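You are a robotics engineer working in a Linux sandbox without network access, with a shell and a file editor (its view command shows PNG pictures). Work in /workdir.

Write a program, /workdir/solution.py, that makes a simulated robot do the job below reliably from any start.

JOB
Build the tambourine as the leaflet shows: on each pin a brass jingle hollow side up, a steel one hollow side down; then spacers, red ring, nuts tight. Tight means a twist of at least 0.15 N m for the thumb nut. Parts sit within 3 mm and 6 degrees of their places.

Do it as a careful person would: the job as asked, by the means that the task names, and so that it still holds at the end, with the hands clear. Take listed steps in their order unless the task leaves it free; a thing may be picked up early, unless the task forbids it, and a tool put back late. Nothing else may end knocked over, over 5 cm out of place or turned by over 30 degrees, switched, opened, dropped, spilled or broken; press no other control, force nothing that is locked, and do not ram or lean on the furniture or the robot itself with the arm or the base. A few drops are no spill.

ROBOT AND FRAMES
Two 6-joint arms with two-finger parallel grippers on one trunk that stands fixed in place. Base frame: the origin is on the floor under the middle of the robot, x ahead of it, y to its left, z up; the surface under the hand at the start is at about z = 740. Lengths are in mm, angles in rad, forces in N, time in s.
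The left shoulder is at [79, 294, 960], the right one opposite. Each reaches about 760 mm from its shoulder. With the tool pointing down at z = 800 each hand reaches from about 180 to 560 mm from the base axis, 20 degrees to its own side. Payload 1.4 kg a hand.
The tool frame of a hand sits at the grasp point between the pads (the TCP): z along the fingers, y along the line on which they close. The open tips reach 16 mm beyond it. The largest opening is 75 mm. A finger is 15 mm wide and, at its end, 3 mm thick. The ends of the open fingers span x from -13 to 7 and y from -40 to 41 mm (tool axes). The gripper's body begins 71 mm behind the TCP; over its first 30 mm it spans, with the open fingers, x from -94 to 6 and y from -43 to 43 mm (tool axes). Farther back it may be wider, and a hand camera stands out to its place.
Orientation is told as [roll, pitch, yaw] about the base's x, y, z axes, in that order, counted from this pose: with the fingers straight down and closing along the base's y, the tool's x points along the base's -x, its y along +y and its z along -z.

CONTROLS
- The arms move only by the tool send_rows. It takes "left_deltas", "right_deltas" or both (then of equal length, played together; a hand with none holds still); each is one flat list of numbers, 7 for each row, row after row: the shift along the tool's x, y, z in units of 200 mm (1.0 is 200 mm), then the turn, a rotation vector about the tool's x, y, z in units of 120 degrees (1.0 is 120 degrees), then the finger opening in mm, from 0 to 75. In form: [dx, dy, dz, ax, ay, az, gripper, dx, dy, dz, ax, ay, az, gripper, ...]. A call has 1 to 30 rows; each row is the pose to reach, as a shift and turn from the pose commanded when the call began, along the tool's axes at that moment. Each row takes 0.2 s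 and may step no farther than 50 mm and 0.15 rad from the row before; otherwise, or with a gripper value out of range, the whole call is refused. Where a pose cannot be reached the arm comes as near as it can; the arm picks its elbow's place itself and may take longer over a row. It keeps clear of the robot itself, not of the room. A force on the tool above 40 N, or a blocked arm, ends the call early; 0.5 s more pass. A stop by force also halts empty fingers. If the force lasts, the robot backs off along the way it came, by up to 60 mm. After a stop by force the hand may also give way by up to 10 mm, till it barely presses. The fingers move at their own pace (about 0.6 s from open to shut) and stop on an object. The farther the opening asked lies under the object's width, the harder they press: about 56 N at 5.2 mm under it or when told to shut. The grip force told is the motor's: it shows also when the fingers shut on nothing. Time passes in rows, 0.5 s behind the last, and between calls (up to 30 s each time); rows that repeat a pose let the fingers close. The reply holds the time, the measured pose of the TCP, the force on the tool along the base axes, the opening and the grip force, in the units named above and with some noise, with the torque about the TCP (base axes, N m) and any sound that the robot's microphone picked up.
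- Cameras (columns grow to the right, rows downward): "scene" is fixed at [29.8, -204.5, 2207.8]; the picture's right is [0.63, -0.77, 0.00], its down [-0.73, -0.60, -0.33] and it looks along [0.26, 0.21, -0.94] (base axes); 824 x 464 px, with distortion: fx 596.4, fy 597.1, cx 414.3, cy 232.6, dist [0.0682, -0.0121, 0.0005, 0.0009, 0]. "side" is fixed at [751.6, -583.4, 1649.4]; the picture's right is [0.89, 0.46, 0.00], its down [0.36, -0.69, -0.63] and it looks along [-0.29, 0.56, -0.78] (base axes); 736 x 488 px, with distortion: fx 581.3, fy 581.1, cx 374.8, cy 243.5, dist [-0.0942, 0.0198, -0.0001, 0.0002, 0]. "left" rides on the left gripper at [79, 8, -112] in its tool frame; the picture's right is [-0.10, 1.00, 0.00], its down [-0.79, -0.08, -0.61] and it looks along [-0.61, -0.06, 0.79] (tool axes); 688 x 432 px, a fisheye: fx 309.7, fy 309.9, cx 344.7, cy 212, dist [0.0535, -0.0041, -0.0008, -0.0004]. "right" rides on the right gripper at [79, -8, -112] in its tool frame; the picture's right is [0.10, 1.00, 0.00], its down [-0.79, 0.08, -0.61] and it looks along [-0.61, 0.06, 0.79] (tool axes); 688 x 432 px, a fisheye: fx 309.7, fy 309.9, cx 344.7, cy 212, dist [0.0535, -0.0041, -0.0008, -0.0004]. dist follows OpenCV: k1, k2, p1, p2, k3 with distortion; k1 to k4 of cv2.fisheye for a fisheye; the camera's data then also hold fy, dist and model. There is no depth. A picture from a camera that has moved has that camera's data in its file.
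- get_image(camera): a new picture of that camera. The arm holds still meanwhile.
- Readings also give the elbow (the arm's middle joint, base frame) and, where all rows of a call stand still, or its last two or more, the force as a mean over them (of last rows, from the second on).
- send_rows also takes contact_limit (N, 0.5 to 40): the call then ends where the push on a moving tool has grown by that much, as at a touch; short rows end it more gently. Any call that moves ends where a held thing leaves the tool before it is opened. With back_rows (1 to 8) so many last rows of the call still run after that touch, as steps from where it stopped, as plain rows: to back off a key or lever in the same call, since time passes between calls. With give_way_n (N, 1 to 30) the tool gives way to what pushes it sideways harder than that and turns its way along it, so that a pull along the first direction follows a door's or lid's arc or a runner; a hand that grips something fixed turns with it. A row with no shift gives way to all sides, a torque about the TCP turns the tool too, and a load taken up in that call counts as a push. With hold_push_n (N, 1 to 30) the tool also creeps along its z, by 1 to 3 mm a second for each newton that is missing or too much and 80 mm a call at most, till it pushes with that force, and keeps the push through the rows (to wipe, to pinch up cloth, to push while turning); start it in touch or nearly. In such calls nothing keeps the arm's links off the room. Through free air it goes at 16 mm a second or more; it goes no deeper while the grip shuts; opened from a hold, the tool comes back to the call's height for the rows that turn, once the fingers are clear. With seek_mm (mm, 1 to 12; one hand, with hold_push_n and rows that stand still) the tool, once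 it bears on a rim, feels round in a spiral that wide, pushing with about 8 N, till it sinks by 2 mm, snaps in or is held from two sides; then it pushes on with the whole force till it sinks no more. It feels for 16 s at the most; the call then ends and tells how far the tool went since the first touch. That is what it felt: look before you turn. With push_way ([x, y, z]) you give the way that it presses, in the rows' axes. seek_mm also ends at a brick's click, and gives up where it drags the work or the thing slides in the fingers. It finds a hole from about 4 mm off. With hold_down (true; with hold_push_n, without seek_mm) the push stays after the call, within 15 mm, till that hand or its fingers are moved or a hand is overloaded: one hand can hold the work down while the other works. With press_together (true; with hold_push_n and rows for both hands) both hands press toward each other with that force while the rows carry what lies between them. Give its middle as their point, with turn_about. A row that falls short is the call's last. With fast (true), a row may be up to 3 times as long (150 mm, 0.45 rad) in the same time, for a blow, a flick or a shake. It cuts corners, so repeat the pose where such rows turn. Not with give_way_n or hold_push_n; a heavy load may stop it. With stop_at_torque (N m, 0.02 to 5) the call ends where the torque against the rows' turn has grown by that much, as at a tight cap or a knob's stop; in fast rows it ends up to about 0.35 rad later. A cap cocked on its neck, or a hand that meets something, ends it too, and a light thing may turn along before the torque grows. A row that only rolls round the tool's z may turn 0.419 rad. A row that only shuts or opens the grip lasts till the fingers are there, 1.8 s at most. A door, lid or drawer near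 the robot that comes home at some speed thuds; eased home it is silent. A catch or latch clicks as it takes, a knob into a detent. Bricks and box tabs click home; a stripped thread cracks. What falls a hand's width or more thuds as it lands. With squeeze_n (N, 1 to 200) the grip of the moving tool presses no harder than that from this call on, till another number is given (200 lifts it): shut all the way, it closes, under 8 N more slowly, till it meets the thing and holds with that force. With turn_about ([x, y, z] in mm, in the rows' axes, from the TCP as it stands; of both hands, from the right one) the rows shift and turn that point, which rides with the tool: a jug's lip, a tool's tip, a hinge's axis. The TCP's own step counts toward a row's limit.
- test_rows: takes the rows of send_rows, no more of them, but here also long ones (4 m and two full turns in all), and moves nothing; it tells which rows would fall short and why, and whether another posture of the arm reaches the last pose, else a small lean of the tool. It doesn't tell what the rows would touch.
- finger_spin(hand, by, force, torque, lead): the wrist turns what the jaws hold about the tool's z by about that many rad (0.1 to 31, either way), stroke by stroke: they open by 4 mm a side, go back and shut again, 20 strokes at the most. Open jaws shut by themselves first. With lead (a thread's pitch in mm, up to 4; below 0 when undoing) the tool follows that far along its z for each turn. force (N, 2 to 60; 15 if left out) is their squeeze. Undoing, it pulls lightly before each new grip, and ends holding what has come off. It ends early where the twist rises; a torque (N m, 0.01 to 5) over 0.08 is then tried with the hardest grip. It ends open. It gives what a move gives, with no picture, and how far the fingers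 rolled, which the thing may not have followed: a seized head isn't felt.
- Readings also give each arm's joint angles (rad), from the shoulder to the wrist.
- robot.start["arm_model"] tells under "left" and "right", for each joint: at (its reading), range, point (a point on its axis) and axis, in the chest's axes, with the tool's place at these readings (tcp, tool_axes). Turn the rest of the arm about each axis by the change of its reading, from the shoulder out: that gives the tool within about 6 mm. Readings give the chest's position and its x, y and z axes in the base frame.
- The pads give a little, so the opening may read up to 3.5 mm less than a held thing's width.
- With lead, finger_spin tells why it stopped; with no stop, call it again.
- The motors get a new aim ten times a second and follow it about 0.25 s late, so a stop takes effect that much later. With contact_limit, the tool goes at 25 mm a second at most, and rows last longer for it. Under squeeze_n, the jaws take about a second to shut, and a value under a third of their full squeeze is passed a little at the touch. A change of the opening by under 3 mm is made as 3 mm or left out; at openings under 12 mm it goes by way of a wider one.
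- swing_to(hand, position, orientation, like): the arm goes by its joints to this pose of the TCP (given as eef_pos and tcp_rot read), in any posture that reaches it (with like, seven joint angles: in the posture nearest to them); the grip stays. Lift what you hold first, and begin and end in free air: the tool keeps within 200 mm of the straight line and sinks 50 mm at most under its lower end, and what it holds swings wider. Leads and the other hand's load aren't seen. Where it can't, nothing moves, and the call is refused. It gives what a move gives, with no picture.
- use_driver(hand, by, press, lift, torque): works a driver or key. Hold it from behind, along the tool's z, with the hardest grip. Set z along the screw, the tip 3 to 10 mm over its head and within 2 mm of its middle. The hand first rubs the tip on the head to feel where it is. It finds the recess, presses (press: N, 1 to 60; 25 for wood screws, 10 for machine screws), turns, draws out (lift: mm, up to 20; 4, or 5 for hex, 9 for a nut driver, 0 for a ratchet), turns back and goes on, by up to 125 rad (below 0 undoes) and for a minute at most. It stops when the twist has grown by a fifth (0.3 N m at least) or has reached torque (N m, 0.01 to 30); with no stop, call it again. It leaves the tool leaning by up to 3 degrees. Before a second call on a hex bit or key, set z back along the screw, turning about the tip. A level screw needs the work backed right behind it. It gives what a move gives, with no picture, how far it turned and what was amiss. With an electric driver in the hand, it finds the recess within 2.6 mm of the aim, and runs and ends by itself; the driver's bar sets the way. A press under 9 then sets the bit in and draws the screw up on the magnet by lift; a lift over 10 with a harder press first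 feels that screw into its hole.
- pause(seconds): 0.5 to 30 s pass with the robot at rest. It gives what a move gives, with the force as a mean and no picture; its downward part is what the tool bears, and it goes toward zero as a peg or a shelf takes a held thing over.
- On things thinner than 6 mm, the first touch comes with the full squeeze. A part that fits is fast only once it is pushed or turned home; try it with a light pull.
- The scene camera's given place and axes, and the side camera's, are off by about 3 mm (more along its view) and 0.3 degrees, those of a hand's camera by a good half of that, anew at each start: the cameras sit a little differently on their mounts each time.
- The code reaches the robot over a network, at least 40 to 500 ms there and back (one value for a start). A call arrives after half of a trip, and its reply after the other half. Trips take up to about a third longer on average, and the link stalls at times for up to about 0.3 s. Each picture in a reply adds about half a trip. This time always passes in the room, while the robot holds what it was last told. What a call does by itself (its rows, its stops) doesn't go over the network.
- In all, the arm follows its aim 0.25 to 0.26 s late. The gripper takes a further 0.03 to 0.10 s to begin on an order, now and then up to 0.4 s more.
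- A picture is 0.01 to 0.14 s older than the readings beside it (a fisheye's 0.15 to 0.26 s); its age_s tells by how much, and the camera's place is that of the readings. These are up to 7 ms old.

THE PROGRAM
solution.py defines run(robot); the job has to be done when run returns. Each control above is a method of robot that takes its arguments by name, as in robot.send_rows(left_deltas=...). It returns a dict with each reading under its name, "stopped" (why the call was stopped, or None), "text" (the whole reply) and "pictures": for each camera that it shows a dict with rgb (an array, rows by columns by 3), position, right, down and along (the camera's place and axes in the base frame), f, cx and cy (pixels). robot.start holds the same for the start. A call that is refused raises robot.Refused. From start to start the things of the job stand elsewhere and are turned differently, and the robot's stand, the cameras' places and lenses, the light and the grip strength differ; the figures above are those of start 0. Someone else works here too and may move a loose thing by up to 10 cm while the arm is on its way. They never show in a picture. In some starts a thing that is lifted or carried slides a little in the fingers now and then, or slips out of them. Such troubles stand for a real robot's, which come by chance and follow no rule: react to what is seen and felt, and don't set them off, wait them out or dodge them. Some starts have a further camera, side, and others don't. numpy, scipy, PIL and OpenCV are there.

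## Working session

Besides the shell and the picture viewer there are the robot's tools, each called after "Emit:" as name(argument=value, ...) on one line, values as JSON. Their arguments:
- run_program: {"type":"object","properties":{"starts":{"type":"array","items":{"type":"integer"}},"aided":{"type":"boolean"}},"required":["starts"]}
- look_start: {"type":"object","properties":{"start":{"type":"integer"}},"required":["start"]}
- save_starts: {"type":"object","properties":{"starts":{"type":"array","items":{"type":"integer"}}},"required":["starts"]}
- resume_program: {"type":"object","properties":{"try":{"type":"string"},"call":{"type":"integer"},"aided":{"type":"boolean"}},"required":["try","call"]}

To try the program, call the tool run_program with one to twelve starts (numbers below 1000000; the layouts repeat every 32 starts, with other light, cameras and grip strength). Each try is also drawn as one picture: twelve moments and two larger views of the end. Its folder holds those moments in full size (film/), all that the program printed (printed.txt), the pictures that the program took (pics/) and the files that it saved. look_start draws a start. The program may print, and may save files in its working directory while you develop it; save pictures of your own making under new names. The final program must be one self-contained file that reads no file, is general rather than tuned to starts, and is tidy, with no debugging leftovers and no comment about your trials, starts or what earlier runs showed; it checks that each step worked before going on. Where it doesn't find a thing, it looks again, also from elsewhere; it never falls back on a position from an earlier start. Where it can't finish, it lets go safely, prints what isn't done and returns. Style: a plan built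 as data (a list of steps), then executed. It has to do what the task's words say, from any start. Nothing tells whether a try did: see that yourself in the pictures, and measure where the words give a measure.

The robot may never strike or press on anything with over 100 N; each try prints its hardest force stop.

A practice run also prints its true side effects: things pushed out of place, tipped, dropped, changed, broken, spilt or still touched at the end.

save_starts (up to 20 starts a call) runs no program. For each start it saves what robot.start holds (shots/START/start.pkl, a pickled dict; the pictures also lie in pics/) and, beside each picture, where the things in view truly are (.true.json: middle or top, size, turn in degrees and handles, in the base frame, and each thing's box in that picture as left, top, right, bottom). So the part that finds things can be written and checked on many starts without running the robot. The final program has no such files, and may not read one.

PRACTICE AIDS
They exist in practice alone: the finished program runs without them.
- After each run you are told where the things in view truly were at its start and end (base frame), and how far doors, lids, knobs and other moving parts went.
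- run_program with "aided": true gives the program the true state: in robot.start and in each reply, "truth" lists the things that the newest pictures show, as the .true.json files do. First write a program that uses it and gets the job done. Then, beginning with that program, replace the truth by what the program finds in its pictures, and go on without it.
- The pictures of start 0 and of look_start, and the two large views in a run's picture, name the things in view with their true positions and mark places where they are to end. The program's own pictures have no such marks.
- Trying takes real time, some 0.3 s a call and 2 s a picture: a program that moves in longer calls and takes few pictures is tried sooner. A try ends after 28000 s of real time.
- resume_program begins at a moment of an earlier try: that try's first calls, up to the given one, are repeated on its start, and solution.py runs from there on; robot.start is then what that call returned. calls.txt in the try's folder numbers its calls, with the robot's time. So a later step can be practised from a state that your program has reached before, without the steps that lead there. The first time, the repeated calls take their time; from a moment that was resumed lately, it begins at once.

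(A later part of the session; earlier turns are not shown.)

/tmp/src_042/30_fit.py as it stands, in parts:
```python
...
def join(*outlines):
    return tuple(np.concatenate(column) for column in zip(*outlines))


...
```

```bash
cd /workdir; f(){ awk -v a=$2 -v b=$3 '$1>=a&&$1<=b' runs/042_start$1/log.txt | grep -v "SAVED\|overview\|nudge" | cut -c1-${4:-120}; }; echo 50; f 50 385 420; echo 52; f 52 625 790 | grep -v "approach\|   dip\|ring"; echo 45; f 45 290 400 | grep -v "approach\|   dip\|ring"
```

```text
50
389     ring 0.52 39 6 [ 1.2  0.4 -0.1] [ 0.  -0.  -0.3]
389   seated brass jingle 8 0.98 101 [-0.6  0.4  0.6] brass 0.97 None
389 STEP put a steel jingle on pin 1 0 call 188
400    lying 0.0 0 [0. 0. 0.]
400   fetch left steel jingle [204. 449.] lean 0.0 0.0 0 [0. 0. 0.] None
400 TROUBLE the steel jingle is not where it was seen
400 STEP put a steel jingle on pin 1 1 call 191
414    lying 1.0 120 [-3.9 -4.4 -0.6]
414    lying 1.0 120 [ 2.7  0.9 -0.6]
414   fetch right steel jingle [ 557. -289.] lean 0.3 1.0 120 [-4.2 -4.4 -0.3] None
418   approach right [ 0.2 -1.6 -1.6  0.5  2.1 -0.2] [ 0.7 -0.2  1.1]
418    lying 0.92 106 [ 0.6  3.6 -1.8]
418   around [ 0.9 -3.6  0. ]
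52
628   touch -5.3 [-2.1  0.6  2. ]
628    lying 1.0 83 [-0.3  2.1  2.2]
630   closed 43.4 [-2.5 -1.6  5.1]
641     held 0.7 22 [-2.5  0.9  2.4] [  9.1 -10.7]
641    hover [66.2 -8.3 -8.7] [ 8.4  8.2 25.1]
646     held 0.65 16 [-2.4  0.9  2.5] [4.  1.2]
646    hover [ 56.7   1.1 -12.8] [ 6.9  7.7 21.7]
651    contact [-0.5 -0.7 -1.3] 0.3 19 [ 0.6 -0.9  0.3] depth 0.0
654     held 0.68 18 [-2.1  0.9  2.7] [2.6 0.9]
661    contact [-0.7 -0.6 -0.8] 0.34 22 [-0.9 -0.4 -0.3] depth -1.2
663     held 0.7 19 [-2.1  0.9  2.7] [2.2 0.6]
668    contact [-1.8 -0.7 -0.6] 0.28 18 [-1.  -0.6 -0.4] depth -1.9
670     held 0.7 19 [-2.1  0.9  2.7] [2. 1.]
675    contact [1.4 1.3 2.7] 0.4 25 [-0.6 -0.3 -0.2] depth -2.4
678     held 0.71 20 [-2.3  0.9  2.6] [ 2.5 -0.4]
684    contact [-0.4  1.7  0.7] 0.35 22 [-0.8 -0.1 -0.2] depth -0.0
687     held 0.65 16 [-2.3  0.9  2.6] [2.1 1.4]
692    contact [ 0.5 -1.9  0.1] 0.42 27 [-0.6  0.  -0.1] depth 0.6
694     held 0.71 20 [-2.4  0.9  2.5] [3.6 1.1]
699    contact [0.2 1.7 0.5] 0.33 21 [-0.8 -0.2 -0.1] depth 0.7
701     held 0.67 17 [-2.2  0.9  2.7] [1.7 1.3]
710    contact [-1.2 -1.8 -2.9] 0.44 27 [-0.9 -0.3 -0. ] depth 1.1
712     held 0.73 21 [-2.2  0.9  2.7] [2.7 2.2]
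717    contact [0.  0.7 1.8] 0.31 20 [-0.6 -0.2 -0. ] depth -1.5
719     held 0.71 20 [-2.2  0.9  2.7] [2.4 1.8]
724    contact [-4.4  0.2  1.3] 0.33 21 [-0.7 -0.5 -0.2] depth 0.1
726     held 0.63 15 [-2.2  0.9  2.7] [2.2 3.6]
731    contact [ 4.  -0.  -0.3] 0.42 27 [-0.5 -0.3  0. ] depth 1.3
733     held 0.69 18 [-2.3  0.9  2.6] [3.8 0.7]
733 TROUBLE the steel jingle does not go onto post 5
733 STEP put a steel jingle on pin 5 1 call 342
744     held 0.35 23 [-0.7  0.9  3.8] [23.6  0.3]
744 TROUBLE the steel jingle does not show between the fingers
744 STEP put a steel jingle on pin 5 2 call 346
746   put steel jingle [ 300. -316.  740.] lean -0.18 0 depth 13.6 heading 0.00
785   seated steel jingle 5 0.06 7 [-4.7 -0.7 -0.7] brass 0.95 None
785   seated steel jingle 5 0.0 0 [0. 0. 0.] brass 0.97 None
785   seated steel jingle 5 0.0 0 [0. 0. 0.] brass 0.98 None
45
294    contact [-2.2 -1.1 -4. ] 0.94 59 [ 0.2 -0.4  0. ] depth 0.0
296     held 1.35 61 [-5.   0.7  2.6] [ 2.4 -4.4]
302    contact [-0.6  0.2 -1.3] 0.98 62 [-0.2 -0.2  0.3] depth -3.6
304     held 1.37 61 [-5.   0.7  2.6] [ 1.3 -5.6]
311    contact [-2.5  0.7  0.2] 0.95 61 [-0.  -0.2  0.3] depth -4.7
313     held 1.37 62 [-5.1  0.7  2.5] [ 1.1 -5.3]
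323    contact [1.2 0.9 1.1] 0.97 62 [-0.2 -0.1  0.3] depth -4.6
325     held 1.37 61 [-5.2  0.7  2.5] [-0.2 -6.7]
328    contact [-2.2  2.   0.3] 0.97 62 [-0.2 -0.1  0.3] depth -3.5
330     held 1.37 62 [-5.2  0.6  2.4] [-0.4 -5.9]
336    contact [ 1.1 -1.6 -0.7] 0.97 61 [-0.2  0.   0.2] depth -3.3
338     held 1.34 59 [-5.2  0.7  2.4] [-0.1 -7.2]
346    contact [0.6 2.7 0.6] 0.97 62 [-0.2 -0.2  0.3] depth -3.9
348     held 1.37 61 [-5.2  0.7  2.4] [-0.7 -6.8]
357    contact [-1.6 -2.1  0. ] 0.98 62 [-0.1 -0.2  0.3] depth -3.3
359     held 1.35 60 [-5.3  0.7  2.3] [-0.6 -6.3]
363    contact [0.3 0.8 1.2] 0.97 62 [-0.2 -0.   0.2] depth -3.3
365     held 1.37 62 [-5.3  0.7  2.3] [-1.7 -6.4]
371    contact [-5.3 -0.  -1. ] 0.98 62 [ 0.2 -0.4  0. ] depth -2.2
373     held 1.38 62 [-5.3  0.7  2.4] [ 0.2 -4.7]
378    contact [ 3.2  0.3 -0.6] 0.98 62 [-0.2 -0.1  0.2] depth -3.1
380     held 1.35 60 [-5.3  0.7  2.3] [-1.6 -7.7]
380 TROUBLE the brass jingle does not go onto post 4
380 STEP put a brass jingle on pin 4 1 call 192
389     held 1.37 60 [-5.3  0.5  2.3] [ 7.1 -6. ]
389    hover [ 54.8 -14.1 -68.4] [ 2.7  6.6 25.4]
393     held 1.38 62 [-5.3  0.4  2.3] [ 1.7 -2.2]
393    hover [51.7 10.  25.7] [ 2.1  8.8 23.5]
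397    contact [-0.5  0.8 -9.1] 0.78 49 [ 0.1  0.2 -0. ] depth -3.7
```

```bash
cd /workdir; f(){ awk -v a=$2 -v b=$3 '$1>=a&&$1<=b' runs/042_start$1/log.txt | grep -v "SAVED\|overview\|nudge" | cut -c1-${4:-120}; }; echo 56; f 56 365 790 | grep -v "   dip\|   ring\|seated\|approach" | head -48; echo 62; f 62 1135 1300 140| grep "hover\|dipped\|TROUBLE\|lowered" | head -30; echo 57; f 57 1480 1530
```

```text
56
372     held 1.19 53 [-3.4  0.7  2.7] [ 4.6 -3.8]
372    hover [71.3 -9.6  5.2] [ 9.2  7.6 23.6]
374 ADRIFT right stopped in row 4 (right hand): the held thing left the tool; the commanded pose is now the measured one
374 TROUBLE the right hand stopped: stopped in row 4 (right hand): the held thing left the tool; the commanded pose is n
374 STEP put a brass jingle on pin 5 1 call 151
413   fallen [([314.0, -14.0], 0.99)]
438   inspected (np.float64(0.92), array([311.9, -21.4, 750. ]), array([-15.9, -33.8, -92.8])) None
458    lying 0.96 110 [ 0.8 -1.8  1.5]
458   around [2.6 4.1 0.1]
463    lying 0.89 104 [ 0.4 -0.3  0. ]
463   around [1.6 3.1 0.1]
469 TROUBLE the left hand is held up on its way to [312. -25. 759.]
469 STEP put a brass jingle on pin 5 2 call 182
506   fallen [([314.0, -14.0], 0.99)]
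532   inspected (np.float64(0.92), array([312.1, -21.6, 749.9]), array([-15.7, -33.6, -92.9])) None
550 TROUBLE the right hand is held up on its way to [312. -16. 761.]
550 STEP put a brass jingle on pin 5 3 call 205
589   fallen [([314.0, -14.0], 0.99)]
614   inspected (np.float64(0.95), array([312. , -21.5, 749.9]), array([-15.9, -33.5, -92.9])) None
628    lying 0.49 58 [-2.6 -0.8 -3. ]
628   around [-1.4  1.8  0.1]
633   touch 7.5 [ 2.2 -1.3  5. ]
633 TROUBLE the fingers are held up beside the brass jingle
633 STEP put a brass jingle on pin 5 4 call 232
670   fallen [([314.0, -14.0], 0.99)]
695   inspected (np.float64(0.92), array([312.3, -21.7, 749.8]), array([-15.8, -33.2, -93. ])) None
709    lying 0.85 100 [-1.3 -1.  -0.5]
709   around [2.2 1.3 0. ]
714    lying 0.85 100 [ 1.  1. -1.]
714   around [0.3 1.2 0.1]
718   touch 1.6 [-1.3 -1.1  0.5]
718    lying 0.81 68 [ 0.2  0.2 -0.5]
721   closed 45.1 [4.  0.2 9.6]
723   put brass jingle [ 308. -364.  740.] lean -0.60 -1 depth 22.4 heading -1.20
765   inspected (np.float64(0.91), array([ 308. , -387.4,  745. ]), array([  0.6,   3. , 100. ])) None
774    lying 1.0 118 [0.3 0.2 0. ]
774   around [-0.1 -0.7  0. ]
779   touch -0.9 [-0.1  0.7  6.3]
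779    lying 1.0 88 [ 0.2  0.4 -0.3]
782   closed 45.1 [-1.6  0.9 11.7]
62
1137    hover [44.7  1.5  3.5] [ 0.1 -0.3 -1.7  0.4 -0.3 -1.8  0.2 -0.  -1.5]
1147    dipped 10 [1.2 1.  1.1] [ 0.3 -0.2  0.3 -0.2  0.3 -0.1] [-1.4  1.3  3.8]
1154    hover [42.5 -0.1 -3.3] [-0.1  0.2  1.3 -0.2  0.2  1.  -0.1  0.   0.7]
1162    dipped 10 [0.4 1.2 0.7] [0.2 0.9 0.5 0.9 0.3 1.1] [-1.4  0.5  3.3]
1169    hover [33.6  6.5  3.5] [-0.   0.1  0.  -0.1  0.  -0.2 -0.  -0.   0.9]
1176    dipped 10 [1.3 3.5 1.9] [-1.4  1.9 -1.7  1.8 -1.5  1.5] [-1.3  0.8  1.4]
1179    dipped 14 [1.7 5.5 3.9] [-1.3  1.9 -1.6  1.9 -1.4  1.6] [-0.7  0.   3.3]
1186    hover [48.4 -2.4  2. ] [ 0.1 -0.4 -1.6  0.5 -0.3 -1.9  0.2 -0.  -2.1]
1191    hover [44.5 -3.2  3.1] [ 0.1 -0.2 -0.6  0.2 -0.1 -0.8  0.1 -0.  -0.8]
1199    dipped 10 [0.4 0.2 0.3] [-0.1 -0.9  0.4 -0.8  0.  -0.4] [-1.   2.   3.4]
1206    hover [49.9  1.2  1.4] [ 0.2 -0.6 -2.5  0.7 -0.5 -2.9  0.3 -0.1 -3.1]
1211    hover [42.2 -1.4  0.9] [-0.1  0.2  1.  -0.3  0.2  1.4 -0.1  0.   0.8]
1221    dipped 10 [0.6 1.3 0.4] [0.6 0.8 0.7 0.9 0.6 1. ] [-2.4  2.   3.6]
1228    hover [38.2  8.6  0.8] [-0.   0.1 -0.2 -0.1  0.  -0.2 -0.  -0.   1.1]
1236    dipped 10 [1.2 3.  1.3] [-1.2  1.6 -1.5  1.6 -1.3  1.3] [-1.4  1.   2.9]
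1238    dipped 14 [1.3 4.4 3.2] [-1.7  1.5 -2.1  1.4 -1.8  1.2] [ 0.8 -0.8  3.2]
1241 TROUBLE the red ring does not go onto the studs
1245    hover [77.8 -3.7  1.1] [-0.   0.  -0.3  0.   0.   0.2 -0.   0.  -0. ]
1251    dipped 10 [1.1 2.  1. ] [-0.3  1.  -0.7  0.9 -0.4  0.5] [-2.8  2.2  2.3]
1254    dipped 14 [1.  3.  0.9] [-0.4  1.1 -0.7  1.1 -0.4  0.8] [-1.1  0.4  4.1]
1261    hover [46.  -3.6  0.5] [ 0.1 -0.2 -1.   0.3 -0.2 -1.3  0.1 -0.  -1. ]
1267    dipped 10 [0.  0.4 0.3] [-0.1  0.1 -0.2  0.1 -0.1 -0.1] [-0.8  0.8  5.3]
1274    hover [30.9 -6.3 -1.6] [-0.2  0.6  2.2 -0.7  0.4  3.1 -0.3  0.1  2.4]
1279    hover [49.1  0.9 -1.2] [ 0.1 -0.3 -1.5  0.4 -0.3 -1.7  0.2 -0.  -1.6]
1284    dipped 10 [1.  0.7 0.8] [ 0.6 -0.5  1.2 -0.4  0.8  0.1] [-1.4  0.8  6.1]
1292    hover [43.3  1.8  4.3] [ 0.  -0.1 -0.5  0.1 -0.1 -0.8  0.1 -0.  -0.1]
1299    dipped 10 [6.4 8.9 7.9] [-1.9  1.3 -1.2  1.4 -1.7  1.9] [-0.4  1.2 -0.8]
57
1487 ADRIFT left None "g: 55.1\nright_grip_force: 0.0\nright_joint angles: [-0.66, -0.169, 0.0, 2.04, 1.248, 1.567, -0.1
1487    stroke 28 10 0.0 [ 1.2 -1.2  8.5] [21.  5.  7.] False
1499   approach left [ -4.1 -15.9 -13.4  17.3  -7.5 -17.5] [ 2.4 -1.8  7.1]
1499     ring 0.04 11 1 [-4.2  9.2  1.1] [-0.  -0.   3.3]
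1499 TROUBLE the tambourine is not where it was
1499 STEP screw a nut tight on stud 3 1 call 682
1511   approach left [ 2.8  2.5 -0.8  0.9 -2.7 -2.7] [-0.8 -0.7 -0.5]
1511   sight pin ring 0.94 329 5.1 [326.2  75.4 739.5] [-0.1  0.2] 38.3
1518   approach left [-0.   3.1 -0.5 -2.1 -1.5 -8.7] [-0.3 -0.1 -0.6]
1518     ring 0.95 296 4 [-1.1 -2.5 -0.8] [-0.2 -0.2 -0.4]
1518    nut 0.97 89 [-0.2  0.1 48.8] [ 1.8 -0.2 18.1] [325.1  72.9 739.2] yaw 37.9
1522   approach left [ 0.9  6.  -0.5 -1.9 -1.6 -5. ] [-0.7 -0.1 -1.3]
1522     ring 0.93 293 4 [-0.  -0.4 -0.7] [-0.3 -0.3  0. ]
1522    nut 0.96 88 [-0.3  0.2 48.9] [-0.2 -0.7 11.7] [325.1  72.5 739.3] yaw 37.9
```

```bash
cd /workdir; for d in runs/042_start*; do echo "${d#runs/042_} dips $(grep -c 'dipped 10' $d/log.txt) $(grep dipped $d/log.txt | tail -1 | cut -c1-90) | adrift $(grep -c 'ADRIFT left None\|ADRIFT right None' $d/log.txt) | $(grep capped $d/log.txt | tail -1 | cut -c1-70) pressed $(grep -c pressed $d/log.txt)"; done; grep "ADRIFT left None" runs/042_start57/log.txt | cut -c1-420; awk '$1>=1455&&$1<=1499' runs/042_start57/log.txt | cut -c1-130
```

```text
start38 dips 2 950    dipped 10 [ 7.8 10.4 10.7] [-2.8  1.5 -3.   1.5 -2.9  1.4] [0.4 0.8 0.9] | adrift 0 | 964    capped 0.96 331 4 [-4.3  1.   1.3] [-0.1  0.1  0. ] None pressed 0
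start44 dips 1 996    dipped 10 [9.6 7.4 9.5] [-2.1  1.5 -2.1  1.2 -1.8  1.2] [-1.3 -0.5 -0.3] | adrift 0 | 1011    capped 0.95 349 5 [-0.3  0.6  0.3] [0. 0. 0.] None pressed 0
start45 dips 0  | adrift 0 |  pressed 0
start50 dips 2 903    dipped 10 [6.2 7.8 8. ] [-0.6  0.4 -0.4  0.4 -0.5  0.5] [-0.6  1.8  2.1] | adrift 0 | 917    capped 0.92 343 5 [-1.3  0.3 -0.4] [-0.3  0.1  0.1] None pressed 0
start52 dips 1 1208    dipped 10 [9.3 6.4 7.6] [-1.5  1.4 -1.6  1.1 -1.2  1.2] [-0.7  0.8 -0.5] | adrift 0 | 1223    capped 0.97 333 4 [1.1 1.7 0.6] [-0.2  0.2 -0. ] None pressed 0
start54 dips 0  | adrift 0 |  pressed 0
start56 dips 1 1403    dipped 10 [9.7 7.3 9. ] [-1.3  1.  -1.2  1.1 -1.3  1.1] [-0.4  0.4 -0.7] | adrift 0 | 1420    capped 0.93 351 5 [1.2 3.3 0.2] [-0.1  0.1  0.3] None pressed 0
start57 dips 1 1030    dipped 10 [9.7 7.7 9.2] [-2.2  0.4 -2.2  0.4 -2.3  0.4] [-1.5 -0.3  0.5] | adrift 3 | 1046    capped 0.93 345 5 [ 0.6  0.5 -0. ] [-0.1  0.1  0.4] None pressed 0
start59 dips 1 1133    dipped 10 [7.7 6.3 7.9] [-1.6  0.7 -1.6  0.7 -1.7  0.7] [-0.4 -0.4 -0.6] | adrift 0 | 1149    capped 0.91 358 6 [1.1 1.  0.1] [-0.1 -0.   0.4] None pressed 0
start62 dips 12 1299    dipped 10 [6.4 8.9 7.9] [-1.9  1.3 -1.2  1.4 -1.7  1.9] [-0.4  1.2 -0.8] | adrift 0 | 1316    capped 0.93 353 4 [-3.   1.5  0.2] [-0.   0.   0.6] None pressed 0
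start63 dips 1 977    dipped 10 [8.6 6.5 8.2] [-1.9  0.7 -1.8  1.  -2.2  1. ] [ 0.1  0.1 -0.2] | adrift 0 | 992    capped 0.92 339 4 [0.3 1.4 0.3] [-0.1  0.1 -0.2] None pressed 0
start90 dips 1 950    dipped 10 [7.6 5.4 6.6] [-1.3  0.2 -1.2  0.6 -1.6  0.5] [-0.3  0.5 -0.3] | adrift 0 | 964    capped 0.95 315 3 [0.5 1.5 0.7] [ 0.1  0.2 -0.2] None pressed 0
1462 ADRIFT left None ": 55.1\nright_grip_force: 0.0\nright_joint angles: [-0.66, -0.169, 0.0, 2.04, 1.248, 1.567, -0.152]\nright_elbow: [41.1, -285.0, 1220.1]\nleft joints allow a turn about the tool's z of: [0.0, -3.84]\nchest position: [-0.0, 0.0, 960.2]\nchest axes: [[1.0, 0.0, 0.0001], [0.0, 1.0, 0.0], [-0.0001, 0.0, 1.0]]"
1465 ADRIFT left None "_opening: 55.1\nright_grip_force: 0.0\nright_joint angles: [-0.66, -0.169, 0.0, 2.04, 1.248, 1.567, -0.152]\nright_elbow: [41.1, -285.0, 1220.1]\nleft joints allow a turn about the tool's z of: [0.0, -3.84]\nchest position: [0.1, 0.0, 960.2]\nchest axes: [[1.0, 0.0, 0.0], [0.0, 1.0, 0.0], [0.0, 0.0, 1.0]]"
1487 ADRIFT left None "g: 55.1\nright_grip_force: 0.0\nright_joint angles: [-0.66, -0.169, 0.0, 2.04, 1.248, 1.567, -0.15]\nright_elbow: [41.1, -285.0, 1220.1]\nleft joints allow a turn about the tool's z of: [0.0, -3.84]\nchest position: [-0.0, 0.0, 960.2]\nchest axes: [[1.0, 0.0, 0.0001], [0.0, 1.0, 0.0], [-0.0001, 0.0, 1.0]]"
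1462 ADRIFT left None ": 55.1\nright_grip_force: 0.0\nright_joint angles: [-0.66, -0.169, 0.0, 2.04, 1.248, 1.567, -0.152]\nright_
1462    stroke 28 10 0.0 [0.7 0.  9. ] [  0. -16.   5.] False
1465 ADRIFT left None "_opening: 55.1\nright_grip_force: 0.0\nright_joint angles: [-0.66, -0.169, 0.0, 2.04, 1.248, 1.567, -0.152]
1477   approach left [ 1.4  7.  -4.3 -2.3  0.1 -5.6] [ 0.5 -0.9 -1. ]
1477     ring 0.97 227 2 [-0.2  0.4 -0.5] [-0.2 -0.2 -0. ]
1477    nut 0.98 90 [-0.5  0.3 49.8] [-0.7  1.2 12.3] [336.1  36.4 739.5] yaw 13.7
1487 ADRIFT left None "g: 55.1\nright_grip_force: 0.0\nright_joint angles: [-0.66, -0.169, 0.0, 2.04, 1.248, 1.567, -0.15]\nright_
1487    stroke 28 10 0.0 [ 1.2 -1.2  8.5] [21.  5.  7.] False
1499   approach left [ -4.1 -15.9 -13.4  17.3  -7.5 -17.5] [ 2.4 -1.8  7.1]
1499     ring 0.04 11 1 [-4.2  9.2  1.1] [-0.  -0.   3.3]
1499 TROUBLE the tambourine is not where it was
1499 STEP screw a nut tight on stud 3 1 call 682
```

```bash
cd /workdir; python - <<'E'
import re,glob
for d in sorted(glob.glob('runs/042_start*')):
    out=[];cur=None
    for l in open(d+'/log.txt'):
        if 'STEP' in l and 'nut' in l:
            cur=dict(t=l.split()[0],n=0,tw=[],h=None); out.append(cur)
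        elif cur is not None:
            if ' stroke ' in l: cur['n']+=1
            if ' twist ' in l: cur['tw'].append(float(l.split()[2]))
            m=re.search(r'nut (\S+) \d+ \[\s*(\S+)\s+(\S+)\s+(\S+?)\s*\]',l)
            if m and '   nut' in l and float(m[1])>.6: cur['h']=m[4]
    print(d[9:],' | '.join(f"{c['n']}s h{c['h']} {len(c['tw'])}x{max(c['tw'] or [0]):.2f}" for c in out[:8]))
E
```

```text
start38 11s h47.6 5x0.38 | 11s h47.7 4x0.45 | 11s h48.7 4x0.35 | 0s h47.2 2x0.43 | 0s h47.3 2x0.50 | 0s h48.2 2x0.44
start44 11s h48.1 5x0.40 | 11s h48.1 4x0.40 | 11s h48.4 5x0.39 | 0s h47.9 2x0.49 | 0s h47.9 2x0.43 | 0s h48.5 2x0.46
start45 
start50 11s h48.4 5x0.40 | 11s h47.7 4x0.37 | 11s h48.6 5x0.40 | 0s h48. 2x0.39 | 0s h46.9 2x0.47 | 0s h48.3 4x0.45
start52 11s h47.9 4x0.35 | 11s h47.2 4x0.38 | 11s h48.3 5x0.40 | 0s h47.7 2x0.38 | 0s h47. 2x0.50 | 0s h48. 2x0.43
start54 
start56 11s h47.2 3x0.35 | 11s h47.1 4x0.39 | 11s h48. 3x0.42 | 0s h46.8 2x0.41 | 0s h47. 4x0.48 | 0s h47.6 3x0.44
start57 11s h47.7 4x0.38 | 7s h49.8 0x0.00 | 6s h47.7 5x0.41 | 11s h47.7 5x0.35 | 0s h47.3 2x0.42 | 0s h46.7 2x0.48 | 0s h47.5 2x0.42
start59 11s h47.7 5x0.43 | 11s h47.3 5x0.36 | 11s h48.5 5x0.41 | 0s h47.5 2x0.43 | 0s h47. 2x0.45 | 0s h48.2 2x0.38
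start62 11s h47.8 4x0.40 | 11s h47.8 3x0.39 | 11s h48.9 39x0.40 | 0s h47.6 4x0.44 | 0s h47.5 2x0.46 | 0s h48.6 2x0.41
start63 11s h48. 7x0.39 | 11s h46.9 6x0.42 | 11s h48.3 5x0.44 | 0s h47.4 3x0.50 | 0s h46.8 2x0.38 | 0s h47.7 2x0.42
start90 11s h48.3 5x0.37 | 11s h47.7 4x0.37 | 0s hNone 0x0.00 | 0s hNone 0x0.00 | 0s hNone 0x0.00 | 0s hNone 0x0.00 | 0s hNone 0x0.00 | 0s hNone 0x0.00
```

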